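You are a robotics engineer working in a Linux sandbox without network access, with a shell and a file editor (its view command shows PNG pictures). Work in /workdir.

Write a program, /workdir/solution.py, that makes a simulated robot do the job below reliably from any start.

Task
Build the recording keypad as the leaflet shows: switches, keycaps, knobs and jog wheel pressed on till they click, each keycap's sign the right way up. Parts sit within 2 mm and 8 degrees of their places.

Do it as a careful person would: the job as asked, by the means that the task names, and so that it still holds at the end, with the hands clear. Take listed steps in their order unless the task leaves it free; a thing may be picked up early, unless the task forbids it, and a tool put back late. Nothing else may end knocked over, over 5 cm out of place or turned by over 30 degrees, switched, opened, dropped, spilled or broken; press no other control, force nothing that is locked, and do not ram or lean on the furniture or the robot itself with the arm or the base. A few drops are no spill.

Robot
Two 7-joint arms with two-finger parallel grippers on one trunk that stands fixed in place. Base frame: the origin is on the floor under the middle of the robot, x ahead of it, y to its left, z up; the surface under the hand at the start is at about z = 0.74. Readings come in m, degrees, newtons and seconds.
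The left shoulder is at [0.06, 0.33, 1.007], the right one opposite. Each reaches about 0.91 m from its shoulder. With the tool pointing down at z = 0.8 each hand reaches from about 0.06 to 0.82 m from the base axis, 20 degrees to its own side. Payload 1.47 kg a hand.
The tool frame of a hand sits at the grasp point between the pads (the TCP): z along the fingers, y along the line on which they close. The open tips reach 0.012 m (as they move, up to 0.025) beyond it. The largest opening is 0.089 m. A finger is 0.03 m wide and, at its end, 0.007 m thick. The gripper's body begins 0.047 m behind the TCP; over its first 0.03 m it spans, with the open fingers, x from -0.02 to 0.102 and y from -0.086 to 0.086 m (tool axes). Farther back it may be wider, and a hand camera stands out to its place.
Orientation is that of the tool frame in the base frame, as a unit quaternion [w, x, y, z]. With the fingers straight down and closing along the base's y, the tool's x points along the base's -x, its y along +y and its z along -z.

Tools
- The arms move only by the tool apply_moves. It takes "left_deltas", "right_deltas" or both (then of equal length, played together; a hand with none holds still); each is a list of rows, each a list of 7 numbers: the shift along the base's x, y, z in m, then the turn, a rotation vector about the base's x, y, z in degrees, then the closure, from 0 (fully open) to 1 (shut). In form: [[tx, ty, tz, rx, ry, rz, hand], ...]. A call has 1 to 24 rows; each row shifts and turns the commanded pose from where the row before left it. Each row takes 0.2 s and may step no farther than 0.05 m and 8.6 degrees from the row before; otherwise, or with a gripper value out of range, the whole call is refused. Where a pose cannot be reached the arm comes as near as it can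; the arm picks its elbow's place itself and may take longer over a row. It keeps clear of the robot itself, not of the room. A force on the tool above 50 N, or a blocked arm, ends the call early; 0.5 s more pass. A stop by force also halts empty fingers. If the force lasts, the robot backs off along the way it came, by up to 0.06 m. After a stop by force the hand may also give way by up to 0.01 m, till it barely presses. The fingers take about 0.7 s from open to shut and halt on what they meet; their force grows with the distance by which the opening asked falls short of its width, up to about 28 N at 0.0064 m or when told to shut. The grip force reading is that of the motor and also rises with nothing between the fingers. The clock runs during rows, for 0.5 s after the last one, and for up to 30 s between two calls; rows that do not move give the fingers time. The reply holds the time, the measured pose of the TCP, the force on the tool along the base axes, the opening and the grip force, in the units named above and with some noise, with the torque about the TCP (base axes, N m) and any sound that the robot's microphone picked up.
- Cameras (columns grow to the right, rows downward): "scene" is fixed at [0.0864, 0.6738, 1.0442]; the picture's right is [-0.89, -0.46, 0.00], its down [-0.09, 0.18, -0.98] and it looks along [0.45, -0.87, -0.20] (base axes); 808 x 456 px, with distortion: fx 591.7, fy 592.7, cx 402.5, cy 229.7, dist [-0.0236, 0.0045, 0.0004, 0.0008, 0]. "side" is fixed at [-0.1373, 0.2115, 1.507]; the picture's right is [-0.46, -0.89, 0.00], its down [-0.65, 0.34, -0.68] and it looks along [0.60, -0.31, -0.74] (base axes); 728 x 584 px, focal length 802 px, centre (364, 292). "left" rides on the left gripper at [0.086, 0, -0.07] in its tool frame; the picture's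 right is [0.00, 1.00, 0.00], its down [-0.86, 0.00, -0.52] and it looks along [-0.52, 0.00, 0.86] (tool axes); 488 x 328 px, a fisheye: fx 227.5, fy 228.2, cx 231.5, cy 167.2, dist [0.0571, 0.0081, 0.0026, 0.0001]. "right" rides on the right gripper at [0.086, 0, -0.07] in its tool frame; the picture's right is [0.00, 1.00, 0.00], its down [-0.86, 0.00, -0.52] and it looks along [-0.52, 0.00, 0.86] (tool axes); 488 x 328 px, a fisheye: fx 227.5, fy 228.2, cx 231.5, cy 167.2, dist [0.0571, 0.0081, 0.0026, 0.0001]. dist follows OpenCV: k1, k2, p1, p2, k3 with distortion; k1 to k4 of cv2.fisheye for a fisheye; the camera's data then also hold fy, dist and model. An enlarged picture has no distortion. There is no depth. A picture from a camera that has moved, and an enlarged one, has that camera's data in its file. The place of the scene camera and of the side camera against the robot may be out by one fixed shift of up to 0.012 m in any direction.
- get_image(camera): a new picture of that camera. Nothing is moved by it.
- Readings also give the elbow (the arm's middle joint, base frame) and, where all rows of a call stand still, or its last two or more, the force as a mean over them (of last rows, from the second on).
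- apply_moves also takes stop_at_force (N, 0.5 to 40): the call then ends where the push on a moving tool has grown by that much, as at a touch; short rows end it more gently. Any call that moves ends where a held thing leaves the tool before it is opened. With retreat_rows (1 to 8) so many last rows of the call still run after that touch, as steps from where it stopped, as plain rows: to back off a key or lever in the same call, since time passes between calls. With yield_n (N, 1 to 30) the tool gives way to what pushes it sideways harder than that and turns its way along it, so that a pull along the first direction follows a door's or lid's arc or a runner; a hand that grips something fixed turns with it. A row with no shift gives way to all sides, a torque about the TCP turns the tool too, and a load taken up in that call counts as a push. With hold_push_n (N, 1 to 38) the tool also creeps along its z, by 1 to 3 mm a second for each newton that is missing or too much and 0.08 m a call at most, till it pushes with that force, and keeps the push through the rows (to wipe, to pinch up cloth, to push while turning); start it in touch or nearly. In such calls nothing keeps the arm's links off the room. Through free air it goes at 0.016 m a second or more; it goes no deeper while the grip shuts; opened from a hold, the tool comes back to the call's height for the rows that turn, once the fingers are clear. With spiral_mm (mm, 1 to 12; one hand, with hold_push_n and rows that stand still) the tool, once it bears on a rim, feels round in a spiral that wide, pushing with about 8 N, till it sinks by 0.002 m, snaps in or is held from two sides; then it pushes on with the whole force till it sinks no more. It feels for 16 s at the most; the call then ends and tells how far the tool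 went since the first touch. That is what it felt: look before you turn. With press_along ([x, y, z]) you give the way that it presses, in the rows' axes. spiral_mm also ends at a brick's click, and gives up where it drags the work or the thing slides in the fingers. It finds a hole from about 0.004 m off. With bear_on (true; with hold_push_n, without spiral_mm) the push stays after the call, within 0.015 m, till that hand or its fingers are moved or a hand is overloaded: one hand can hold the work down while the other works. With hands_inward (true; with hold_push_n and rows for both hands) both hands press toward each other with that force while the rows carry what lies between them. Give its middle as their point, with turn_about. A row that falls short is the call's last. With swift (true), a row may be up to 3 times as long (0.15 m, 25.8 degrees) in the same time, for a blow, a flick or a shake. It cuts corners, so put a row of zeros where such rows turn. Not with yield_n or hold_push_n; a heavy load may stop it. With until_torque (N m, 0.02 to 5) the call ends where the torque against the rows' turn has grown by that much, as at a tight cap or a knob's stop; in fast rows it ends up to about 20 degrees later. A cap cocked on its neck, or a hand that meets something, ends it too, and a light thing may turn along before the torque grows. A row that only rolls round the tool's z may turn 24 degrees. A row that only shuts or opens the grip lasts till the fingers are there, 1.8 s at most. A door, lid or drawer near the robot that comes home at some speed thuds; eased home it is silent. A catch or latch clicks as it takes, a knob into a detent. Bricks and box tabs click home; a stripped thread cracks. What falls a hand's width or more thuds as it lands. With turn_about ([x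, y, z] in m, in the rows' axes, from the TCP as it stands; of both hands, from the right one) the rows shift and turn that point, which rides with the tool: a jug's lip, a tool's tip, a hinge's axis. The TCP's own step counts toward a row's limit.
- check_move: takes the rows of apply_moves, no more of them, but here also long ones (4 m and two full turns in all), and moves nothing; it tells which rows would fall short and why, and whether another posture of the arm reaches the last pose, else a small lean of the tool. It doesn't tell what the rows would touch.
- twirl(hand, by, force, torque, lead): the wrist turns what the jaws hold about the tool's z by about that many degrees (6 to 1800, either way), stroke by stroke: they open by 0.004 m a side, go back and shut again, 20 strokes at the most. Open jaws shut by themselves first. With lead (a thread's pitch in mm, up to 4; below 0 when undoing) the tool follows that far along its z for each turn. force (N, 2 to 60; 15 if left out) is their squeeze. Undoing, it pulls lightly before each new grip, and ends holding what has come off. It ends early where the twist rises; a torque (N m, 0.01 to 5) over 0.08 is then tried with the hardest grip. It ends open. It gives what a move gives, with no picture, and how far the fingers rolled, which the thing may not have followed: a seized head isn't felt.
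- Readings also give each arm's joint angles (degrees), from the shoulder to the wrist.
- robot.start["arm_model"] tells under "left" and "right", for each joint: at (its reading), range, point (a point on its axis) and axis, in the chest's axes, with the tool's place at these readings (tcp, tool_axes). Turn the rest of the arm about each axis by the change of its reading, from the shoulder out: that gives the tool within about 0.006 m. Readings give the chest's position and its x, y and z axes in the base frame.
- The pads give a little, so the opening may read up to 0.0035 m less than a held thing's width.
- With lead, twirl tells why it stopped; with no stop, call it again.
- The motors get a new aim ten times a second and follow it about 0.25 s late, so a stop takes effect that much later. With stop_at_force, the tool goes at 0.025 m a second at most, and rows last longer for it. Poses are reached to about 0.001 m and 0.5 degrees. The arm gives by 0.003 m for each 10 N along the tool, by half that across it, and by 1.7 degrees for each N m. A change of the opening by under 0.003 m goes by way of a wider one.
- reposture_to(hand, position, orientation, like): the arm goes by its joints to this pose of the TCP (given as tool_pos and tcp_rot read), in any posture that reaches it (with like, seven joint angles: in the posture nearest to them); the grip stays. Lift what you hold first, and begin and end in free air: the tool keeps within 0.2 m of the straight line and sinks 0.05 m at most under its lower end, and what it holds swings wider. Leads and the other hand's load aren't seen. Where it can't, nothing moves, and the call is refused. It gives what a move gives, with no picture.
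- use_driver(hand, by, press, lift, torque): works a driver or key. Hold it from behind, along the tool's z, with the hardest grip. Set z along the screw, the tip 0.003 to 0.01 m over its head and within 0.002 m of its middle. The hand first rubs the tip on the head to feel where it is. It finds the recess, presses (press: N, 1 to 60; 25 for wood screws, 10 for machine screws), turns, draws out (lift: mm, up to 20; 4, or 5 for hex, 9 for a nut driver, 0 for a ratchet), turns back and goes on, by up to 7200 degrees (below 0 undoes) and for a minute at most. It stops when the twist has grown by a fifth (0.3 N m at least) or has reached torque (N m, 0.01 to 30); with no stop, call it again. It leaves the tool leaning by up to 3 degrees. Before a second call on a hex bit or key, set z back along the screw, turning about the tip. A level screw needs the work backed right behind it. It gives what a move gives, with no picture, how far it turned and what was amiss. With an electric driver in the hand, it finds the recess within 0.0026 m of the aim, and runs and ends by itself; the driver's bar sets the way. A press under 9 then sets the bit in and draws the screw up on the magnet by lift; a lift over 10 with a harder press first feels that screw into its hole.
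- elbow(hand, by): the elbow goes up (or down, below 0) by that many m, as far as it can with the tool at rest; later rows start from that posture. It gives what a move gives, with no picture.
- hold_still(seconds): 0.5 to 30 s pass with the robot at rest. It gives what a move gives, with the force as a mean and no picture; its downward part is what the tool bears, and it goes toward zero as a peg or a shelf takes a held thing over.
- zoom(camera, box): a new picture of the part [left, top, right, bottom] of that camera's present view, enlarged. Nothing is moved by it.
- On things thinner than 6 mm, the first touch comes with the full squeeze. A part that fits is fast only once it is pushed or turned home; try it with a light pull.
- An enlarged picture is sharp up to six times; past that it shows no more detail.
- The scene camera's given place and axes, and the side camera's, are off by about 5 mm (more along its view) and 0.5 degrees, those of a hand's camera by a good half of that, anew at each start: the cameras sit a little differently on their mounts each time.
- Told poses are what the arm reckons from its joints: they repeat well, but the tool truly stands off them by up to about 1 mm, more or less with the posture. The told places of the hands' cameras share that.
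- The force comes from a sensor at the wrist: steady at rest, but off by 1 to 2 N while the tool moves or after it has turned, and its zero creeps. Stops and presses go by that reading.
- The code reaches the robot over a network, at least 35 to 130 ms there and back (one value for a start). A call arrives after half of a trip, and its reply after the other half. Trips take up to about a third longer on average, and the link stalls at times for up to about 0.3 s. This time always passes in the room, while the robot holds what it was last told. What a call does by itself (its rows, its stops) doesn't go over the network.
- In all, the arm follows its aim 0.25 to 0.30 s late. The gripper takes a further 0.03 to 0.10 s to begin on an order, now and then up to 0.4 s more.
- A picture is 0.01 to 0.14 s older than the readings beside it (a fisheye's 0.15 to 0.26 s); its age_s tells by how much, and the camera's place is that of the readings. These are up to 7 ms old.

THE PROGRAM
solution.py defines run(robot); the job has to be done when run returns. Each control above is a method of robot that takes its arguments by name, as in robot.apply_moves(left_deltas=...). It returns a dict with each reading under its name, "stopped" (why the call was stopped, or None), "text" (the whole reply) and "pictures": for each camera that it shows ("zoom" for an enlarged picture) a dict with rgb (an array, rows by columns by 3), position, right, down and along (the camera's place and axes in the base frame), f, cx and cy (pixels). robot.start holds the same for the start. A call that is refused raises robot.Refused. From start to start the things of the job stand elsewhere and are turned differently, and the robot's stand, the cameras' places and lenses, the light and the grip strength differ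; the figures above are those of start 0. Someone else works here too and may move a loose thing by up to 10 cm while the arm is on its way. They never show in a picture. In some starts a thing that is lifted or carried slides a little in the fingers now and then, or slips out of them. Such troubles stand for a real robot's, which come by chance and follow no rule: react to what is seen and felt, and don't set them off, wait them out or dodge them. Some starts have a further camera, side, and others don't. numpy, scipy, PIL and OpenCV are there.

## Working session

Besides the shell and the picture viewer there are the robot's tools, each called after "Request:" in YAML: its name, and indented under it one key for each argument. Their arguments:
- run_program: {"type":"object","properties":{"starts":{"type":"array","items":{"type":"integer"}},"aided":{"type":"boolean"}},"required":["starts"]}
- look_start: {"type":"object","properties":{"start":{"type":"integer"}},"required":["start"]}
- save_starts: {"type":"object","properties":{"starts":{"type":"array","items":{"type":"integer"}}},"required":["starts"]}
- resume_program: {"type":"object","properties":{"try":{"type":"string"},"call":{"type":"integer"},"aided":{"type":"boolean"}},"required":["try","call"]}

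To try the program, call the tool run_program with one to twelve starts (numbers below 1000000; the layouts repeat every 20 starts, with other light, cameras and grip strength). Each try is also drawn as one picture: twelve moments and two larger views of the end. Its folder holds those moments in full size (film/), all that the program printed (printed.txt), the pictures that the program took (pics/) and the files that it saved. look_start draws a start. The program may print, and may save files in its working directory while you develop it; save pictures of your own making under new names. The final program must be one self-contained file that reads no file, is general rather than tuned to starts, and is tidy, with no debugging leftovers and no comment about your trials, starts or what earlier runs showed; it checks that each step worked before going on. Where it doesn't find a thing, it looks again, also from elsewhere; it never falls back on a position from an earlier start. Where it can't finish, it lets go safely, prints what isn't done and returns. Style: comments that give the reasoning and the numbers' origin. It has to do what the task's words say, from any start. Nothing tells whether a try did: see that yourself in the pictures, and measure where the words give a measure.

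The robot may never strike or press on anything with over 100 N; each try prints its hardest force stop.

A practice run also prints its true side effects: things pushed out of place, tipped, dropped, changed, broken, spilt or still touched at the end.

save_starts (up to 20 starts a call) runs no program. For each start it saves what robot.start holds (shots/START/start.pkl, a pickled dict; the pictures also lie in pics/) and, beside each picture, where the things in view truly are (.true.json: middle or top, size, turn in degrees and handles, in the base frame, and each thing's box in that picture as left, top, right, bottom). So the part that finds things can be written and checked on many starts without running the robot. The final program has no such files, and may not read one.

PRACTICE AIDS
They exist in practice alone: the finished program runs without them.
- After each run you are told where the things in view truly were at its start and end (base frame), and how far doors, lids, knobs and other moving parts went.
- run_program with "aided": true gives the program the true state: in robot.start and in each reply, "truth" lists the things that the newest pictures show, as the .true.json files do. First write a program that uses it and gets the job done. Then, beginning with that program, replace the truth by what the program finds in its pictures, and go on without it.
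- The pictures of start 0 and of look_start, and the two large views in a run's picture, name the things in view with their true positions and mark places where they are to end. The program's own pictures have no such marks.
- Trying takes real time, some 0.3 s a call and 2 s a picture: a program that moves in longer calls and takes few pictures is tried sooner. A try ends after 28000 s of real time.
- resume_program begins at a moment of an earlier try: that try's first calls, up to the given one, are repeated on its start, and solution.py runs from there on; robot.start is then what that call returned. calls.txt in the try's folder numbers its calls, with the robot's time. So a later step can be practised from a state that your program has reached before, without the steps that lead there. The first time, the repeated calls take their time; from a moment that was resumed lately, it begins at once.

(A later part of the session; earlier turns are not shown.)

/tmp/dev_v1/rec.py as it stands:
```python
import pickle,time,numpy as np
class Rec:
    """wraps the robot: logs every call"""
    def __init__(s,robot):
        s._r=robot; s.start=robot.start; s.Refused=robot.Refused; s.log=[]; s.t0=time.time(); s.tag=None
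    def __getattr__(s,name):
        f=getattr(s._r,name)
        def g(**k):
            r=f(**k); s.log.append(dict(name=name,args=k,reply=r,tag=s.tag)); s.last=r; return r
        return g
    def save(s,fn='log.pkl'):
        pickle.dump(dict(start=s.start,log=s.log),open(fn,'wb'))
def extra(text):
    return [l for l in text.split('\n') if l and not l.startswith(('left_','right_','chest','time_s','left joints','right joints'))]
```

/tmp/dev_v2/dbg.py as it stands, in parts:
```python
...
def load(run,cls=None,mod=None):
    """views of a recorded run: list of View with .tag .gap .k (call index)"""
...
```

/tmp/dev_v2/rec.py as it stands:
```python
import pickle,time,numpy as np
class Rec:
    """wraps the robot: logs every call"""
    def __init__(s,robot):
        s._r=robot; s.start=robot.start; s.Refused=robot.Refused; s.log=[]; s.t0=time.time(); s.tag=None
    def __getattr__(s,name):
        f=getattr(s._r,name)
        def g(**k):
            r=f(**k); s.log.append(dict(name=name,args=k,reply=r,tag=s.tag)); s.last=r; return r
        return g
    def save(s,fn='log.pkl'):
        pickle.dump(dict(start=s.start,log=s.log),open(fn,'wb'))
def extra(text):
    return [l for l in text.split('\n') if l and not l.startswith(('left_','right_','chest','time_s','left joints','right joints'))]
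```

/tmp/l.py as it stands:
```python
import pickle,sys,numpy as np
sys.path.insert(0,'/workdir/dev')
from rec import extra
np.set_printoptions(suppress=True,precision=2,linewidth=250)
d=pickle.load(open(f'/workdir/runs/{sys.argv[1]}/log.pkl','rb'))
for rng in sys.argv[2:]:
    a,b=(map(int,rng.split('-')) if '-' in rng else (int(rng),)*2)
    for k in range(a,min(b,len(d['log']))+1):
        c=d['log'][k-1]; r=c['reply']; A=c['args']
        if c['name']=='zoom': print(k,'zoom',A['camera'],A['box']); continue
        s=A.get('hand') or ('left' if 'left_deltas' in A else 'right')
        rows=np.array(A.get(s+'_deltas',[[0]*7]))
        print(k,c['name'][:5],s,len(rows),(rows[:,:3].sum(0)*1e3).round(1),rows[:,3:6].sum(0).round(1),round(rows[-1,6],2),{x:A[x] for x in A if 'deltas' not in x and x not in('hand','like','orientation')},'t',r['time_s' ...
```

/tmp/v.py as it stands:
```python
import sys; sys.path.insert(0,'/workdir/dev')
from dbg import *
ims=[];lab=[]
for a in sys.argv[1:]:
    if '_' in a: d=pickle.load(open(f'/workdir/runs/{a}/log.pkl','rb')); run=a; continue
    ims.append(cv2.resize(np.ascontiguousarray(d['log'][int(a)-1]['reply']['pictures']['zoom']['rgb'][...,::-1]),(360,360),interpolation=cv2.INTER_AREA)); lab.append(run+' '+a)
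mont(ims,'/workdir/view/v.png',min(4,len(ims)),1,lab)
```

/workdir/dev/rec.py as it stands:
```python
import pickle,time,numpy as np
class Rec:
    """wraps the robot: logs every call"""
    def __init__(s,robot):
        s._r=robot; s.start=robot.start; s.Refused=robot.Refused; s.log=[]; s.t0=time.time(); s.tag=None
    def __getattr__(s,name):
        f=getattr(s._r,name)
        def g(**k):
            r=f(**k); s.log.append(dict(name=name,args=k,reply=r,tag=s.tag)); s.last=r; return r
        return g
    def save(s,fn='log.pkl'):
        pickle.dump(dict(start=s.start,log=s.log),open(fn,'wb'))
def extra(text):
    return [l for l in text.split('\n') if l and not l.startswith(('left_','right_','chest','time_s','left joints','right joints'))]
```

```bash
cd /workdir; head -120 runs/013_start14/notes.txt | cut -c1-230
```

```text
32 t38 mount left 4 [-0.49  6.04  1.3   0.27 -0.04 -0.01  1.88 -5.97  0.12] 0.15
42 t61 mount right 4 [ 2.33  2.15  6.49 -0.14  0.   -0.01  2.15 -5.85  0.06] 0.25
42 t61 survey [494.27 -22.87 762.  ] -6.1 red ke:0.78@455,-180 green :0.77@656,-198 blue k:0.75@637,-109 purple:0.75@383,-182 black :0.75@544,-295 white :0.73@412,-141 teal k:0.72@650,21 yellow:0.71@577,-168 orange:0.67@468,-264 p
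44 t95 inspect switch 0.8 (([425.3, 122.7, 749.2]), -2, 0)
44 t95 plan right 0.9 seat [425. 123. 776.] tw -54 lean 0 [423. -16. 754.] -47 [ 0.   0.  26.6]
47 t100 grip 14.0 [ 0.1 -0.4  0.7] [ 32  38  22 100 -18  46  65]
48 t102 TROUBLE the part has slipped out of the fingers
72 t125 survey [494.14 -23.15 762.  ] -6.0 red ke:0.79@454,-180 green :0.79@656,-198 blue k:0.77@637,-109 purple:0.77@382,-182 black :0.76@544,-296 teal k:0.76@650,21 yellow:0.74@577,-168 white :0.70@411,-142 orange:0.68@468,-265 
74 t157 inspect switch 0.76 (([402.6, 163.7, 749.3]), 9, 0)
74 t157 plan left 1.4 seat [403. 164. 776.] tw 35 lean 0 [422. -17. 754.] 38 [ 0.   0.  26.6]
77 t164 grip 14.0 [ 0.4 -0.1  0.8] [-20   8  44 147 -12  28  44]
79 t167 hold 0.73 [ 0. -0.  0.] [ 0.   0.1 -0. ] gap 14.0
80 t167 case 0.84 [493.9 -22.5 762.1] -6.0
86 t174 press True [-0.8  0.1] [-0.2 -0.2  0. ] [-1.5  1.9  6. ] False
90 t177 case 0.77 [494.1 -23.  762.1] -6.0
90 t177 home switch 0.72 [-0.2 -0.   0. ] 0.2
92 t180 inspect switch 0.76 (([615.9, 167.6, 749.3]), 43, 0)
92 t180 plan left 1.1 seat [616. 168. 776.] tw 59 lean 0 [447. -19. 754.] 36 [ 0.   0.  26.6]
95 t185 grip 14.0 [ 1.   0.6 -0.6] [ -8  39  28 100 -24  47  75]
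96 t187 TROUBLE the part has slipped out of the fingers
120 t213 survey [493.97 -22.7  762.  ] -6.0 green :0.77@656,-198 blue k:0.77@638,-109 red ke:0.77@455,-180 black :0.76@544,-296 purple:0.73@383,-182 orange:0.70@468,-265 white :0.69@412,-142 gold k:0.68@686,76 teal k:0.68@650,21 j
122 t245 inspect switch 0.76 (([419.9, 211.1, 749.3]), 60, 0)
122 t245 plan left 38.9 seat [420. 211. 776.] tw -12 lean 0 [447. -19. 754.] 36 [ 0.   0.  26.6]
125 t251 grip 14.0 [-0.5  0.2  0.6] [ -6   6  23 148  -5  27  -9]
127 t254 hold 0.73 [-0.4 -0.   0. ] [ 0. -0. -0.] gap 14.0
128 t254 case 0.79 [493.7 -22.9 762.1] -5.9
134 t261 press True [ 0.1 -0.3] [-0.3  0.5 -0.1] [-0.7  0.4  0.2] True
137 t263 case 0.73 [493.8 -22.6 762.5] -5.8
137 t263 home switch 0.75 [-0.1 -0.  -0. ] -0.2
139 t266 inspect switch 0.79 (([560.6, 190.6, 754.3]), 81, 0)
139 t266 plan left 1.1 seat [561. 191. 781.] tw 7 lean 0 [472. -21. 754.] 35 [ 0.   0.  26.6]
142 t270 grip 14.0 [ 0.1  0.4 -0.1] [ -5  27  21 117 -15  39  18]
144 t274 hold 0.72 [ 0.2 -0.   0.1] [-0.  -0.1  0. ] gap 14.0
145 t274 case 0.74 [493.9 -22.8 762.2] -5.9
150 t280 press True [0.1 0.2] [-0.1  0.4 -0.3] [-0.1 -0.8  0.1] True
153 t282 case 0.71 [493.8 -22.5 763.1] -5.9
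153 t282 home switch 0.73 [-0. -0. -0.] -0.2
155 t286 inspect switch 0.72 (([551.3, 131.6, 754.3]), 81, 0)
155 t286 plan left 1.2 seat [551. 132. 781.] tw 103 lean 0 [497. -24. 754.] 33 [ 0.   0.  26.6]
158 t291 grip 14.0 [-0.3 -0.7 -0.3] [ 15  27   8 114  -5  39 107]
160 t294 hold 0.74 [ 0.1 -0.   0. ] [-0.  -0.1 -0. ] gap 14.0
161 t294 case 0.66 [494.  -23.  762.5] -5.9
167 t302 press True [ 0.1 -0.6] [-0.1  0.4 -0.3] [ 0.3  0.  -7.3] True
170 t305 case 0.67 [493.7 -22.7 762.3] -5.9
170 t305 home switch 0.72 [-0.1 -0.  -0. ] -0.1
172 t307 inspect switch 0.78 (([546.2, 102.4, 754.3]), 81, 0)
172 t307 plan left 1.1 seat [546. 102. 781.] tw 16 lean 0 [417. -61. 754.] 42 [ 0.   0.  26.6]
175 t312 grip 14.0 [ 0.1 -0.1 -0.3] [  4  30  22 112 -16  41  27]
177 t314 hold 0.73 [-0.3  0.   0. ] [ 0. -0. -0.] gap 14.0
178 t314 case 0.76 [494.1 -22.4 762.5] -5.9
184 t322 press True [ 0.9 -0.3] [-0.6 -0.1 -0.6] [-2.3  2.1  2.9] False
188 t325 case 0.74 [494.  -22.7 762.3] -5.9
188 t325 home switch 0.73 [-0.1 -0.  -0. ] -0.0
190 t331 note stay 200
191 t335 TROUBLE the arm fell short
214 t357 survey [494.42 -22.71 762.  ] -6.0 green :0.78@656,-198 red ke:0.76@455,-180 black :0.75@544,-296 blue k:0.74@638,-109 yellow:0.74@577,-168 purple:0.74@383,-182 white :0.74@412,-142 teal k:0.73@650,21 orange:0.66@467,-264
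214 t357 note stay 200
216 t389 inspect switch 0.73 (([434.1, 258.3, 749.3]), 9, 0)
216 t389 plan left 96.5 move [436. 247. 776.] tw -69 lean 0 [372. 175. 740.] -53 [-11.    0.   26.6]
216 t389 note stay 100
220 t399 grip 14.0 [ 0.6  0.3 -1. ] [-13   7  24 146  -7  27 -63]
222 t402 hold 0.72 [-1.  0.  0.] [ 0.   0.1 -0. ] gap 14.0
224 t407 down [-0.1 -0.6 -0.1] 0 [ 0.1 -0.1  0.2] True
228 t413 inspect switch 0.79 (([371.9, 173.5, 749.3]), 9, 0)
228 t413 plan left 1.0 seat [372. 173. 776.] tw 35 lean 0 [443. -64. 754.] 40 [ 0.   0.  26.6]
231 t418 grip 14.0 [-0.5  0.2  0.6] [-16   1  42 154  -1  25  36]
233 t421 hold 0.74 [-0.2 -0.   0. ] [ 0.   0.1 -0. ] gap 14.0
234 t421 case 0.72 [493.9 -23.  762.5] -5.9
237 t426 press True [-0.1 -0.2] [-0.4  0.3 -0.5] [-2.   3.4  6.4] False
241 t429 case 0.72 [494.  -22.8 762.6] -5.9
241 t429 home switch 0.71 [-0. -0.  0.] 0.1
243 t432 inspect switch 0.73 (([624.6, 152.8, 747.7]), 130, 99)
243 t432 plan left 6.3 move [625. 153. 768.] tw -33 lean 0 [367. 182. 749.] -24 [ 0.  0. 20.]
246 t438 grip 15.5 [-0.5 -0.5 -0.4] [-17  47  42  96 -38  52 -10]
248 t441 hold 0.73 [-0.7 -0.   0. ] [-0.   0.4 -0. ] gap 15.5
250 t447 down [-0.4  0.7 -0.8] 0 [-0.3 -0.2  0.8] True
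256 t458 inspect switch 0.71 (([373. , 175.1, 747.7]), 129, 99)
256 t458 plan right 1.5 move [387. 158. 766.] tw 73 lean 62 [373. 175. 740.] 80 [-5.5  0.  28.5]
259 t465 grip 14.4 [-0.1 -0.7 -0.6] [-16  85  68 102 -17  41 -92]
261 t469 hold 0.62 [0.6 0.  0. ] [ 0.   0.2 -0. ] gap 14.4
263 t474 down [ 0.7 -0.3 -0.1] -34 [-0.4 -0.4 -0.2] True
267 t481 inspect switch 0.8 (([373.3, 174.9, 749.3]), 48, 0)
267 t481 plan right 1.1 seat [373. 175. 776.] tw -10 lean 0 [467. -66. 754.] -39 [ 0.   0.  26.6]
270 t486 grip 14.0 [ 0.5 -0.4 -0.5] [ 33  42  30  96 -27  48  26]
272 t489 hold 0.74 [-0.4  0.   0.1] [ 0. -0.  0.] gap 14.0
273 t489 case 0.7 [494.6 -23.  762.3] -6.0
279 t496 press True [-0.7 -0.1] [-0.5  0.3 -0.8] [-2.  -0.5  4.5] False
283 t500 case 0.7 [494.8 -22.9 762.4] -6.0
283 t500 home switch 0.74 [-0.  0. -0.] 0.2
285 t503 examine 0.55 0.64 0 3
285 t503 inspect switch 0.64 (([497.4, -20.1, 768.5]), 84, 3)
287 t511 examine 0.54 0.78 0 0
287 t511 inspect switch 0.78 (([497.7, -24. , 764.3]), 84, 0)
287 t511 TROUBLE the switch is not where it was seen
310 t536 survey [494.39 -23.19 762.  ] -5.9 red ke:0.81@454,-180 green :0.78@656,-198 blue k:0.78@637,-109 teal k:0.77@650,22 black :0.77@544,-296 purple:0.77@383,-182 yellow:0.74@577,-168 white :0.70@412,-142 orange:0.68@468,-265
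314 t573 examine 0.25 0.27 142 159
314 t573 inspect switch 0.25 (([ 568.9, -452.9,  748.5]), 93, 142)
316 t581 examine 0.31 0.36 98 98
316 t581 inspect switch 0.31 (([ 546.5, -462.7,  747.7]), -12, 98)
316 t581 TROUBLE the switch is not where it was seen
339 t610 survey [494.26 -22.52 762.  ] -5.9 green :0.78@656,-198 blue k:0.78@638,-109 red ke:0.77@455,-180 black :0.75@544,-295 purple:0.72@383,-182 orange:0.72@467,-264 teal k:0.70@650,22 white :0.69@412,-141 gold k:0.68@686,77 j
341 t643 examine 0.26 0.29 180 175
341 t643 inspect switch 0.26 (([298.5, 254.6, 749.3]), -92, 180)
343 t651 examine 0.17 0.18 180 145
343 t651 inspect switch 0.17 (([294.6, 272. , 749.2]), -116, 180)
343 t651 TROUBLE the switch is not where it was seen
366 t676 survey [494.45 -23.48 762.  ] -6.0 green :0.78@656,-199 black :0.75@544,-296 purple:0.75@383,-183 blue k:0.74@638,-109 white :0.73@412,-142 yellow:0.72@577,-168 teal k:0.72@650,21 jog wh:0.64@639,-254 gold k:0.64@685,76 o
368 t709 examine 0.35 0.41 0 4
368 t709 inspect switch 0.35 (([471.2, -71.5, 771.3]), 85, 0)
370 t718 examine 0.34 0.36 99 100
370 t718 inspect switch 0.34 (([464.6, -84.2, 769.7]), -95, 99)
370 t718 TROUBLE the switch is not where it was seen
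393 t744 survey [494.67 -23.05 762.  ] -5.9 red ke:0.80@455,-180 black :0.79@544,-295 green :0.79@656,-198 blue k:0.79@638,-109 teal k:0.77@650,22 purple:0.77@383,-182 yellow:0.76@577,-168 white :0.70@412,-141 orange:0.68@467,-264
395 t777 examine 0.52 0.72 0 0
395 t777 inspect switch 0.72 (([497.1, -24.5, 764.7]), -6, 0)
397 t784 examine 0.56 0.76 0 0
397 t784 inspect switch 0.76 (([497.3, -24. , 764.5]), 84, 0)
397 t784 TROUBLE the switch is not where it was seen
420 t812 survey [494.48 -22.49 762.  ] -5.9 blue k:0.79@638,-109 green :0.78@656,-198 red ke:0.77@455,-180 purple:0.72@383,-182 orange:0.71@468,-265 white :0.70@412,-142 teal k:0.69@651,22 jog wh:0.68@639,-254 gold k:0.63@686,77 y
422 t845 examine 0.16 0.23 180 158
```

```bash
cd /workdir; python3 /tmp/l.py 013_start14 43-50 91-98; grep survey runs/013_start14/notes.txt | head -3 | cut -c1-900
```

```text
43 apply right 14 [-31.6 146.4 -62.7] [-0.1 -0.1 95. ] 0.76 {} t 94.9 pos [424.9 122.7 829.7] F [1.2, 1.5, 0.4] gap 21.6 J [ 31  32  24  99 -16  52  64] []
44 zoom right [192, 121, 269, 198]
45 apply right 3 [ 0.4 -0.  -7.7] [0. 0. 0.] 0.76 {} t 96.3 pos [425.1 123.  822.3] F [1.1, 1.8, 0.8] gap 21.6 J [ 31  33  23  99 -16  51  64] []
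46 apply right 10 [  0.2  -0.3 -46.5] [0. 0. 0.] 0.76 {'stop_at_force': 4} t 98.9 pos [425.5 122.4 775. ] F [-0.6, -0.5, 0.1] gap 21.6 J [ 33  38  21 100 -18  46  65] []
47 apply right 1 [0. 0. 0.] [0. 0. 0.] 1.0 {} t 99.9 pos [425.4 122.3 776.5] F [-0.4, -0.2, 0.1] gap 14.0 J [ 32  38  22 100 -18  46  65] []
48 apply right 9 [  -2.5 -138.6   57. ] [ 0.2  0.2 -3.9] 1.0 {} t 102.0 pos [425.2  11.2 833.1] F [1.0, -0.6, 0.1] gap 0.0 J [ 21  17  23 120 -10  44  55] ['stopped in row 8 (right hand): the held thing left the tool; the commanded pose is now the measured one']
49 apply right 1 [0. 0. 0.] [0. 0. 0.] 0.92 {} t 103.0 pos [423.5  14.1 833.1] F [-0.6, 0.0, -0.2] gap 8.0 J [ 21  17  23 120 -10  44  55] ['heard: thud']
50 apply right 3 [0. 0. 0.] [0. 0. 0.] 0.92 {} t 104.2 pos [423.5  14.2 833.2] F [-0.6, 0.0, -0.3] gap 8.0 J [ 21  17  23 120 -10  44  55] []
91 apply left 9 [192.9 184.    8.2] [ 0.4 -0.2 49.1] 0.76 {} t 180.0 pos [615.8 168.6 830.5] F [-0.5, 0.2, 0.2] gap 20.9 J [ -8  33  29  99 -20  53  72] []
92 zoom left [197, 123, 271, 197]
93 apply left 3 [ 0.1 -1.  -8.5] [0. 0. 0.] 0.76 {} t 181.4 pos [615.3 167.  822.5] F [-0.1, 0.2, -0.2] gap 20.9 J [ -8  34  29 100 -20  52  73] []
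94 apply left 10 [  0.6   0.6 -46.6] [0. 0. 0.] 0.76 {'stop_at_force': 4} t 184.0 pos [616.9 168.3 775.2] F [0.1, -0.1, 0.3] gap 20.9 J [ -8  39  28 100 -24  47  75] []
95 apply left 1 [0. 0. 0.] [0. 0. 0.] 1.0 {} t 185.0 pos [616.9 168.2 775.3] F [0.1, -0.1, 0.2] gap 14.0 J [ -8  39  28 100 -24  47  75] []
96 apply left 13 [-168.4 -187.4   57. ] [ -0.4   0.  -49.4] 1.0 {} t 187.1 pos [541.7  85.1 831.7] F [-1.4, -2.3, -0.5] gap 0.0 J [ -6  28  36 110 -21  49  62] ['stopped in row 8 (left hand): the held thing left the tool; the commanded pose is now the measured one']
97 apply left 1 [0. 0. 0.] [0. 0. 0.] 0.92 {} t 188.3 pos [543.9  86.9 831.5] F [0.4, -0.1, 0.4] gap 8.0 J [ -6  28  36 110 -21  49  63] []
98 apply left 3 [0. 0. 0.] [0. 0. 0.] 0.92 {} t 189.5 pos [543.9  86.9 831.5] F [0.2, -0.1, 0.3] gap 8.0 J [ -6  28  36 110 -21  49  63] []
42 t61 survey [494.27 -22.87 762.  ] -6.1 red ke:0.78@455,-180 green :0.77@656,-198 blue k:0.75@637,-109 purple:0.75@383,-182 black :0.75@544,-295 white :0.73@412,-141 teal k:0.72@650,21 yellow:0.71@577,-168 orange:0.67@468,-264 pink k:0.67@683,244 jog wh:0.63@639,-254 gold k:0.61@685,76 switch:0.58@615,168 switch:0.57@547,102 switch:0.56@551,131 switch:0.49@425,123 switch:0.48@434,258 switch:0.47@402,163 switch:0.46@419,211 switch:0.42@559,191
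72 t125 survey [494.14 -23.15 762.  ] -6.0 red ke:0.79@454,-180 green :0.79@656,-198 blue k:0.77@637,-109 purple:0.77@382,-182 black :0.76@544,-296 teal k:0.76@650,21 yellow:0.74@577,-168 white :0.70@411,-142 orange:0.68@468,-265 pink k:0.66@683,244 jog wh:0.64@640,-254 switch:0.60@551,132 switch:0.60@561,190 switch:0.58@547,102 gold k:0.57@685,77 switch:0.56@402,163 switch:0.56@615,168 switch:0.49@434,258 switch:0.47@419,210 switch:0.23@565,-459/T142
120 t213 survey [493.97 -22.7  762.  ] -6.0 green :0.77@656,-198 blue k:0.77@638,-109 red ke:0.77@455,-180 black :0.76@544,-296 purple:0.73@383,-182 orange:0.70@468,-265 white :0.69@412,-142 gold k:0.68@686,76 teal k:0.68@650,21 jog wh:0.67@639,-254 yellow:0.62@577,-168 pink k:0.59@683,244 switch:0.58@560,190 switch:0.54@547,102 switch:0.54@419,211 switch:0.53@551,131 switch:0.51@434,258 switch:0.45@624,153/T98 switch:0.32@428,-15/T40
```

View /workdir/runs/013_start14/film.png

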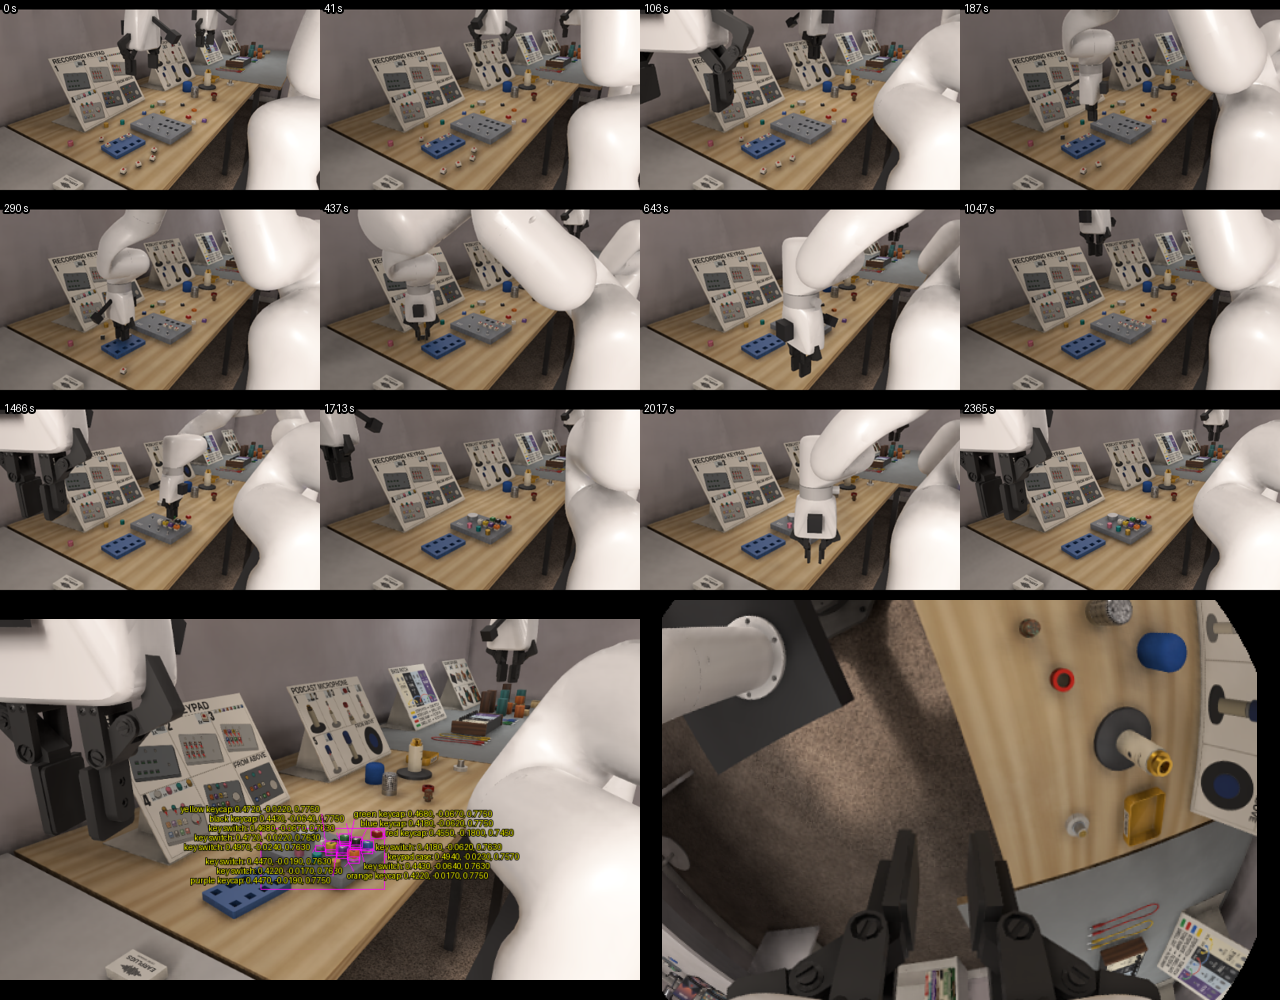

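```bash
cd /workdir; grep -l "slipped" runs/*/notes.txt; for f in $(grep -l "slipped" runs/*/notes.txt); do echo == $f; grep -n -B3 -A1 "slipped" $f | cut -c1-1000 | python3 -c "
import sys,re
for l in sys.stdin:
    if ' survey ' in l:
        P=re.findall(r'([a-z ]+):(\d\.\d+)@(\S+)',l); print('   SURVEY',[f'{a.strip()}:{b}@{c}' for a,b,c in P])
    else: print('  ',l.strip()[:170])
"; done; grep -l "left the tool" runs/*/log.pkl
```

```text
runs/013_start12/notes.txt
runs/013_start14/notes.txt
runs/013_start17/notes.txt
runs/013_start18/notes.txt
== runs/013_start12/notes.txt
   44-129 t202 inspect switch 0.76 (([426. , 247.3, 749.2]), 14, 0)
   45-129 t202 plan right 1.2 seat [426. 247. 776.] tw -44 lean 0 [467. -23. 754.] -31 [ 0.   0.  26.6]
   46-132 t208 grip 13.5 [ 0.  -0.5  0.4] [ 42  60  29  63 -28  64  56]
   47:133 t210 TROUBLE the part has slipped out of the fingers
   SURVEY ['green:0.66@627,-230', 'purple:0.65@375,-199', 'jog wh:0.65@632,-294', 'teal k:0.65@556,8', 'red ke:0.65@409,-248', 'white:0.61@557,-166', 'blue k:0.60@597,-105', 'yellow:0.59@668,-102', 'orange:0.59@528,-270', 'black:0.56@451,-293', 'gold k:0.55@553,137', 'pink k:0.55@537,238', 'switch:0.52@485,204', 'switch:0.50@444,154/T37', 'switch:0.47@339,42']
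== runs/013_start14/notes.txt
   4-44 t95 inspect switch 0.8 (([425.3, 122.7, 749.2]), -2, 0)
   5-44 t95 plan right 0.9 seat [425. 123. 776.] tw -54 lean 0 [423. -16. 754.] -47 [ 0.   0.  26.6]
   6-47 t100 grip 14.0 [ 0.1 -0.4  0.7] [ 32  38  22 100 -18  46  65]
   7:48 t102 TROUBLE the part has slipped out of the fingers
   SURVEY ['red ke:0.79@454,-180', 'green:0.79@656,-198', 'blue k:0.77@637,-109', 'purple:0.77@382,-182', 'black:0.76@544,-296', 'teal k:0.76@650,21', 'yellow:0.74@577,-168', 'white:0.70@411,-142', 'orange:0.68@468,-265', 'pink k:0.66@683,244', 'jog wh:0.64@640,-254', 'switch:0.60@551,132', 'switch:0.60@561,190', 'switch:0.58@547,102', 'gold k:0.57@685,77', 'switch:0.56@402,163', 'switch:0.56@615,168', 'switch:0.49@434,258', 'switch:0.47@419,210', 'switch:0.23@565,-459/T142']
   --
   17-92 t180 inspect switch 0.76 (([615.9, 167.6, 749.3]), 43, 0)
   18-92 t180 plan left 1.1 seat [616. 168. 776.] tw 59 lean 0 [447. -19. 754.] 36 [ 0.   0.  26.6]
   19-95 t185 grip 14.0 [ 1.   0.6 -0.6] [ -8  39  28 100 -24  47  75]
   20:96 t187 TROUBLE the part has slipped out of the fingers
   SURVEY ['green:0.77@656,-198', 'blue k:0.77@638,-109', 'red ke:0.77@455,-180', 'black:0.76@544,-296', 'purple:0.73@383,-182', 'orange:0.70@468,-265', 'white:0.69@412,-142', 'gold k:0.68@686,76', 'teal k:0.68@650,21', 'jog wh:0.67@639,-254', 'yellow:0.62@577,-168', 'pink k:0.59@683,244', 'switch:0.58@560,190', 'switch:0.54@547,102', 'switch:0.54@419,211', 'switch:0.53@551,131', 'switch:0.51@434,258', 'switch:0.45@624,153/T98', 'switch:0.32@428,-15/T40']
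== runs/013_start17/notes.txt
   28-97 t169 inspect switch 0.78 (([524.5, 272.8, 754.3]), 86, 0)
   29-97 t169 plan left 1.1 seat [525. 273. 781.] tw -87 lean 0 [407. 131. 754.] -130 [ 0.   0.  26.6]
   30-100 t174 grip 14.1 [-0.   0.3  0.4] [ -8  18  14 129  -8  34 -82]
   31:101 t176 TROUBLE the part has slipped out of the fingers
   SURVEY ['red ke:0.78@364,-21', 'teal k:0.76@598,53', 'purple:0.75@298,-26', 'yellow:0.74@628,110', 'green:0.73@434,-31', 'blue k:0.71@603,-122', 'black:0.69@344,-220', 'gold k:0.65@610,211', 'pink k:0.64@657,286', 'jog wh:0.61@663,-197', 'white:0.60@473,-67', 'orange:0.59@473,-177', 'switch:0.59@579,329', 'switch:0.58@576,299', 'switch:0.56@574,269', 'switch:0.47@376,298', 'switch:0.43@535,176/T98']
== runs/013_start18/notes.txt
   28-97 t158 inspect switch 0.8 (([437.6, 194.6, 754.2]), 0, 0)
   29-97 t158 plan right 1.0 seat [438. 195. 781.] tw 36 lean 0 [410.   4. 754.] 46 [ 0.   0.  26.6]
   30-100 t163 grip 14.0 [0.3 0.8 0.6] [ 25  57  45  77 -42  63 -14]
   31:101 t166 TROUBLE the part has slipped out of the fingers
   SURVEY ['green:0.84@587,-93', 'purple:0.81@363,-137', 'yellow:0.80@623,-54', 'red ke:0.79@277,-168', 'black:0.78@301,-213', 'orange:0.75@458,-310', 'teal k:0.75@595,107', 'white:0.73@521,-77', 'jog wh:0.73@564,-159', 'blue k:0.72@448,-183', 'gold k:0.71@602,202', 'pink k:0.69@546,301', 'switch:0.55@530,248', 'switch:0.51@488,200', 'switch:0.49@438,225', 'switch:0.48@412,2/T98', 'switch:0.48@360,288']
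runs/012_start1/log.pkl
runs/013_start12/log.pkl
runs/013_start14/log.pkl
runs/013_start17/log.pkl
runs/013_start18/log.pkl
```

```bash
cd /workdir; python3 /tmp/l.py 013_start12 132-135; python3 /tmp/l.py 013_start17 100-103;  python3 /tmp/l.py 013_start18 100-103; grep -n -B3 -A3 TROUBLE runs/012_start1/notes.txt | cut -c1-200 | head -30; cat > /tmp/heard.py <<'E'
import pickle,sys,glob,re
for p in sorted(glob.glob('/workdir/runs/01[23]*/log.pkl')):
    d=pickle.load(open(p,'rb'))
    out=[]
    for k,c in enumerate(d['log'],1):
        t=c['reply'].get('text','')
        for l in t.splitlines():
            if (l.startswith('heard') and 'snap' not in l) or 'left the tool' in l: out.append((k,l[:60]))
    print(p.split('/')[-2],out,flush=True)
E
timeout 500 python3 /tmp/heard.py
```

```text
132 apply right 1 [0. 0. 0.] [0. 0. 0.] 1.0 {} t 207.7 pos [426.  246.8 776.2] F [0.2, 0.3, -0.1] gap 13.5 J [ 42  60  29  63 -28  64  56] []
133 apply right 14 [  41.3 -269.9   57. ] [ 0.2  0.  -8. ] 1.0 {} t 209.8 pos [440.6 153.3 832.7] F [0.9, -1.8, 0.1] gap 0.0 J [ 29  40  30  88 -23  58  54] ['stopped in row 7 (right hand): the held thing left the tool; the commanded pose is now the measured one']
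134 apply right 1 [0. 0. 0.] [0. 0. 0.] 0.92 {} t 210.8 pos [440.1 154.8 832.1] F [0.3, 0.2, 0.2] gap 8.0 J [ 29  40  30  88 -23  58  54] []
135 apply right 3 [0. 0. 0.] [0. 0. 0.] 0.92 {} t 212.0 pos [440.1 154.8 832. ] F [0.2, 0.2, 0.3] gap 8.0 J [ 29  40  30  88 -23  58  54] []
100 apply left 1 [0. 0. 0.] [0. 0. 0.] 1.0 {} t 174.3 pos [524.5 273.1 781.3] F [0.3, 0.1, 0.5] gap 14.1 J [ -8  18  14 129  -8  34 -82] []
101 apply left 13 [-117.5 -141.7   52. ] [  0.   -0.2 -65.1] 1.0 {} t 176.3 pos [483.  221.9 834.2] F [-0.1, -0.8, 0.1] gap 0.0 J [  -7    6   21  134   -3   40 -101] ['stopped in row 7 (left hand): the held thing left the tool; the commanded pose is now the measured one']
102 apply left 1 [0. 0. 0.] [0. 0. 0.] 0.92 {} t 177.3 pos [484.1 223.2 834.3] F [0.0, -0.1, -0.3] gap 8.0 J [  -7    6   21  134   -3   40 -101] []
103 apply left 3 [0. 0. 0.] [0. 0. 0.] 0.92 {} t 178.6 pos [484.1 223.2 834.3] F [0.0, -0.3, 0.0] gap 8.0 J [  -7    6   21  134   -3   40 -101] []
100 apply right 1 [0. 0. 0.] [0. 0. 0.] 1.0 {} t 162.8 pos [437.9 195.4 781.4] F [0.4, 0.2, 0.3] gap 14.0 J [ 25  57  45  77 -42  63 -14] []
101 apply right 11 [ -28.3 -191.1   52. ] [0. 0. 0.] 1.0 {} t 165.6 pos [410.5   3.3 832.7] F [0.2, 0.3, 0.0] gap 0.0 J [-14  26  60 123 -31  48 -24] ['stopped in row 11 (right hand): the held thing left the tool; the commanded pose is now the measured one']
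102 apply right 1 [0. 0. 0.] [0. 0. 0.] 0.92 {} t 166.6 pos [410.6   3.5 832.7] F [0.4, 0.4, 0.0] gap 8.2 J [-14  26  60 123 -31  48 -24] []
103 apply right 3 [0. 0. 0.] [0. 0. 0.] 0.92 {} t 167.8 pos [410.6   3.5 832.7] F [0.3, 0.4, 0.0] gap 8.2 J [-14  26  60 123 -31  48 -24] []
137-342 t473 press False [-0.2 -0.6] [ 0.5 -0.6  8.6] [ 0.5  0.5 -0.2] True
138-345 t476 hold 0.74 [-1.3  0.   0.1] [  0.2 -10.6  -0. ] gap 17.7
139-346 t476 case 0.67 [514.6  77.4 762. ] 173.4
140:346 t476 TROUBLE the gold knob has slid too far in the fingers
141-348 t478 hold 0.78 [-0.1  0.   0.1] [ 0. -0.  0.] gap 17.7
142-350 t483 down [ 0.5  0.1 -1.4] 10 [ 0.1 -0.2 -0.5] False
143-376 t509 survey [514.76  77.35 762.  ] 173.4 teal k:0.74@671,281 pink k:0.74@732,348 jog wh:0.56@677,-158 gold k:0.45@507,-142
144-378 t517 inspect gold knob 0.78 (([ 506.5, -143.2,  748.6]), 0, 0)
145-378 t517 plan left 0.2 seat [ 506. -143.  770.] tw -73 lean 0 [577.  23. 762.] -66 [ 0.   0.  21.3]
146-381 t522 grip 17.7 [0.3 0.4 0.3] [ 23  54  34  77 -32  58 -56]
147:382 t525 TROUBLE stopped in row 11 (left hand): the held thing left the tool; the commanded pose is now the measured one
148-406 t549 survey [515.18  77.04 762.  ] 173.4 teal k:0.69@672,281 pink k:0.69@732,348 jog wh:0.58@677,-158 gold k:0.50@544,-56
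149-408 t559 inspect gold knob 0.73 (([544.5, -55.4, 748.6]), 0, 0)
150-408 t559 plan left 0.2 seat [544. -55. 770.] tw -51 lean 0 [577.  23. 762.] -66 [ 0.   0.  21.3]
012_start0 []
012_start1 [(382, 'stopped in row 11 (left hand): the held thing left the tool;')]
012_start20 []
012_start3 []
012_start4 []
012_start5 []
013_start10 []
013_start11 [(109, 'heard: pop')]
013_start12 [(133, 'stopped in row 7 (right hand): the held thing left the tool;')]
013_start13 []
013_start14 [(48, 'stopped in row 8 (right hand): the held thing left the tool;'), (49, 'heard: thud'), (96, 'stopped in row 8 (left hand): the held thing left the tool; ')]
013_start15 []
013_start16 []
013_start17 [(101, 'stopped in row 7 (left hand): the held thing left the tool; ')]
013_start18 [(101, 'stopped in row 11 (right hand): the held thing left the tool')]
013_start6 []
013_start7 []
013_start9 []
```

```bash
cd /workdir; sed -n 28,75p runs/013_start18/notes.txt | cut -c1-200
```

```text
97 t158 inspect switch 0.8 (([437.6, 194.6, 754.2]), 0, 0)
97 t158 plan right 1.0 seat [438. 195. 781.] tw 36 lean 0 [410.   4. 754.] 46 [ 0.   0.  26.6]
100 t163 grip 14.0 [0.3 0.8 0.6] [ 25  57  45  77 -42  63 -14]
101 t166 TROUBLE the part has slipped out of the fingers
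125 t188 survey [408.66   0.77 762.  ] 90.1 green :0.84@587,-93 purple:0.81@363,-137 yellow:0.80@623,-54 red ke:0.79@277,-168 black :0.78@301,-213 orange:0.75@458,-310 teal k:0.75@595,107 white :0.73@
127 t220 inspect switch 0.79 (([486.8, 200.2, 749.3]), 3, 0)
127 t220 plan left 40.6 seat [487. 200. 776.] tw -70 lean 0 [410.   4. 754.] -47 [ 0.   0.  26.6]
130 t226 grip 14.0 [0.5 0.4 0. ] [-14  18  30 133 -16  32 -58]
132 t229 hold 0.79 [-0.1  0.1  0.1] [ 0. -0. -0.] gap 14.0
133 t229 case 0.75 [408.7   0.4 762.1] 90.4
134 t231 TROUBLE the hand met something on its way down
136 t234 hold 0.82 [-0.  0.  0.] [ 0. -0. -0.] gap 14.0
138 t239 down [ 0.2 -0.4 -0.1] 0 [0.  0.6 0.5] True
163 t266 survey [409.77   0.2  762.  ] 90.4 green :0.83@588,-93 purple:0.81@364,-138 blue k:0.81@448,-184 red ke:0.80@278,-169 orange:0.76@459,-310 black :0.74@302,-213 yellow:0.74@624,-53 gold k:0.66
165 t299 inspect switch 0.84 (([560.4,  19.4, 749.2]), 0, 0)
165 t299 plan left 10.0 seat [560.  19. 776.] tw -58 lean 0 [411.   3. 754.] -47 [ 0.   0.  26.6]
168 t304 grip 14.0 [-0.   0.5 -0.4] [ 10  40  26  98 -22  47 -44]
170 t306 hold 0.79 [-0.4  0.   0.1] [ 0.  -0.2 -0. ] gap 14.0
171 t306 case 0.75 [408.8   0.5 762.3] 90.4
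172 t309 TROUBLE the hand met something on its way down
174 t312 hold 0.81 [-0.1  0.   0.1] [ 0.  0. -0.] gap 14.0
176 t317 down [-0.1  0.3 -0. ] 0 [-0.2 -0.5  0.3] True
201 t343 survey [409.04   0.81 762.  ] 90.1 purple:0.85@364,-138 red ke:0.83@277,-169 green :0.81@587,-93 orange:0.76@458,-310 blue k:0.75@448,-184 teal k:0.72@595,107 black :0.71@301,-213 white :0.69
203 t376 inspect switch 0.85 (([562.9,  20.4, 749.3]), 0, 0)
203 t376 plan left 12.1 seat [563.  20. 776.] tw -58 lean 0 [410.   4. 754.] -47 [ 0.   0.  26.6]
206 t381 grip 14.0 [ 0.4 -0.1  0.5] [  8  41  28  97 -25  48 -43]
208 t383 hold 0.81 [0.2 0.1 0.1] [ 0. -0. -0.] gap 14.0
209 t383 case 0.75 [408.9   0.6 762.3] 90.4
210 t386 TROUBLE the hand met something on its way down
212 t388 hold 0.82 [-0.   0.   0.1] [ 0. -0. -0.] gap 14.0
214 t394 down [-0.7 -0.2  0.1] 0 [0.5 0.  0.1] True
239 t420 survey [408.78   0.68 762.  ] 90.1 green :0.82@587,-93 purple:0.81@363,-138 yellow:0.80@623,-53 red ke:0.79@277,-168 black :0.78@301,-213 blue k:0.76@447,-183 orange:0.75@458,-310 teal k:0.75
241 t453 inspect switch 0.85 (([562.4,  19.9, 749.2]), 90, 0)
241 t453 plan left 40.6 seat [562.  20. 776.] tw -58 lean 0 [410.   4. 754.] -47 [ 0.   0.  26.6]
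244 t458 grip 14.0 [ 0.4 -0.2  0.5] [  6  42  31  97 -27  49 -42]
246 t461 hold 0.81 [-0.5  0.1  0.1] [ 0.   0.1 -0. ] gap 14.0
247 t461 case 0.74 [408.7   0.5 762.2] 90.4
248 t463 TROUBLE the hand met something on its way down
250 t466 hold 0.82 [-0.   0.   0.1] [ 0.   0.1 -0. ] gap 14.0
252 t471 down [ 0.4 -0.1 -0.3] 0 [-0.4  0.3  0. ] True
277 t499 survey [409.06   0.62 762.  ] 90.1 green :0.83@588,-93 purple:0.81@364,-137 red ke:0.79@277,-168 blue k:0.79@448,-183 orange:0.76@459,-310 yellow:0.74@624,-53 black :0.74@301,-212 jog wh:0.67
279 t532 inspect switch 0.82 (([563.1,  19.5, 749.3]), 90, 0)
279 t532 plan left 43.2 seat [563.  19. 776.] tw -59 lean 0 [410.   4. 754.] -47 [ 0.   0.  26.6]
282 t537 grip 14.0 [-0.4  0.9  0.5] [ 10  40  25  97 -21  48 -46]
284 t540 hold 0.79 [-0.2  0.   0.1] [-0.  -0.1  0. ] gap 14.0
285 t540 case 0.75 [408.7   0.7 762.5] 90.4
286 t542 TROUBLE the hand met something on its way down
288 t545 hold 0.8 [-0.1  0.   0.1] [-0.  -0.1  0.1] gap 14.0
```

```bash
cd /workdir; grep -n "41[0-9]\.[0-9], *-\?[0-9]\.[0-9]" runs/013_start18/notes.txt | grep inspect | head; grep -n -A3 examine runs/013_start18/notes.txt | head -30 | cut -c1-160; python3 /tmp/v.py 013_start18 133 171 247 285; python3 /tmp/l.py 013_start11 100-112
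```

```text
313:1170 t2201 inspect switch 0.42 (([413.1,   1.8, 769.7]), 94, 98)
337:1280 t2478 inspect switch 0.42 (([412.6,   1.6, 769.7]), 94, 97)
310:1168 t2194 examine 0.15 0.29 98 100
311-1168 t2194 inspect switch 0.29 (([411.8, -12.6, 776.5]), -84, 100)
312:1170 t2201 examine 0.42 0.48 98 90
313-1170 t2201 inspect switch 0.42 (([413.1,   1.8, 769.7]), 94, 98)
314-1170 t2201 TROUBLE the switch is not where it was seen
315-1193 t2227 survey [408.95   0.5  762.  ] 90.0 white :0.72@521,-77 jog wh:0.71@566,-159 switch:0.33@452,-400/T99
316:1197 t2257 examine 0.3 0.39 142 101
317-1197 t2257 inspect switch 0.39 (([ 446.6, -394.2,  761.8]), 95, 101)
318:1199 t2265 examine 0.28 0.33 142 130
319-1199 t2265 inspect switch 0.28 (([ 437.8, -402. ,  748.5]), -4, 142)
320-1199 t2265 TROUBLE the switch is not where it was seen
321-1222 t2292 survey [409.2   -0.18 762.  ] 90.3 jog wh:0.69@566,-160 white :0.61@522,-77 switch:0.26@479,37/T77
322:1224 t2326 examine 0.2 0.31 77 57
323-1224 t2326 inspect switch 0.31 (([489.3,  23. , 779.7]), -174, 57)
324:1226 t2338 examine 0.15 0.13 97 86
325-1226 t2338 inspect switch 0.15 (([478.3,  43.5, 769.7]), -5, 97)
326-1226 t2338 TROUBLE the switch is not where it was seen
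327-1249 t2369 survey [408.96   0.2  762.  ] 90.1 jog wh:0.69@566,-159 white :0.68@521,-77 switch:0.26@472,2/T142
328:1251 t2400 examine 0.29 0.28 98 99
329-1251 t2400 inspect switch 0.29 (([470.5,   8.2, 769.7]), -86, 98)
330:1253 t2412 examine 0.23 0.32 0 90
331-1253 t2412 inspect switch 0.32 (([455.5, -11.5, 769.8]), 2, 90)
332-1253 t2412 TROUBLE the switch is not where it was seen
333-1276 t2441 survey [409.05   0.39 762.  ] 90.1 white :0.74@521,-77 jog wh:0.73@567,-159 switch:0.27@408,1/T99
334:1278 t2471 examine 0.17 0.29 77 96
335-1278 t2471 inspect switch 0.29 (([409.8, -16. , 784.7]), -113, 96)
336:1280 t2478 examine 0.42 0.47 97 88
337-1280 t2478 inspect switch 0.42 (([412.6,   1.6, 769.7]), 94, 97)
338-1280 t2478 TROUBLE the switch is not where it was seen
339-1303 t2506 survey [409.91  -0.39 762.  ] 90.4 jog wh:0.68@566,-159 white :0.60@522,-77 switch:0.24@470,-24/T180
100 apply right 1 [0. 0. 0.] [0. 0. 0.] 1.0 {} t 151.1 pos [386.3 114.7 780.6] F [0.4, 0.1, 0.1] gap 14.0 J [ 13  42  47 106 -39  50  79] []
101 apply right 13 [ -12.8 -155.8   52. ] [  0.1  -0.5 -64.9] 1.0 {} t 154.4 pos [374.3 -40.9 832.9] F [0.6, 0.5, 0.3] gap 14.0 J [ -8   6  50 137  -8  39 114] []
102 zoom right [204, 173, 264, 232]
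103 zoom right [153, 78, 316, 241]
104 apply right 5 [  0.2  -1.  -25. ] [0. 0. 0.] 1.0 {'stop_at_force': 4} t 156.6 pos [374.1 -42.2 807.6] F [0.3, -0.1, 0.0] gap 14.0 J [ -5  11  47 138 -14  36 118] []
105 apply right 1 [ 0.1  0.2 -3.7] [0. 0. 0.] 1.0 {} t 157.4 pos [373.8 -41.3 804.4] F [0.1, -0.1, -0.3] gap 14.0 J [ -5  12  47 137 -15  35 119] []
106 apply right 1 [ 0.4 -0.6 -2.5] [0. 0. 0.] 1.0 {} t 158.2 pos [374.2 -42.4 800.8] F [-0.1, -0.3, -0.1] gap 14.0 J [ -5  12  46 138 -16  35 119] []
107 apply right 1 [ 0.   0.3 -0.4] [0. 0. 0.] 1.0 {} t 159.0 pos [374.2 -42.1 801.1] F [0.3, -0.5, -0.2] gap 14.0 J [ -5  12  46 138 -16  35 119] []
108 apply right 6 [  0.    0.  -13.7] [0. 0. 0.] 1.0 {'stop_at_force': 9} t 160.9 pos [373.4 -42.1 789.6] F [0.2, 1.6, -8.0] gap 14.0 J [ -3  14  45 138 -18  33 121] ['heard: snap', 'stopped in row 6 (right hand): the force on the tool changed by as much as was asked; the commanded pose now l']
109 apply right 1 [0. 0. 0.] [0. 0. 0.] 0.76 {} t 163.2 pos [373.6 -41.8 791.1] F [0.2, 0.3, 0.1] gap 20.8 J [ -3  14  45 138 -18  34 121] ['heard: pop']
110 apply right 3 [ 0.   0.  30.9] [0. 0. 0.] 0.76 {} t 164.4 pos [374.9 -41.8 824. ] F [0.2, 0.2, 0.2] gap 20.8 J [ -6   8  49 137 -10  38 115] []
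111 zoom right [150, 81, 319, 250]
112 apply right 10 [ 13.1 216.7   6. ] [-0.1  0.  63.9] 0.76 {} t 167.4 pos [387.5 174.6 829.8] F [-0.2, 0.0, 0.1] gap 20.8 J [ 20  44  48  92 -37  60  80] []
```

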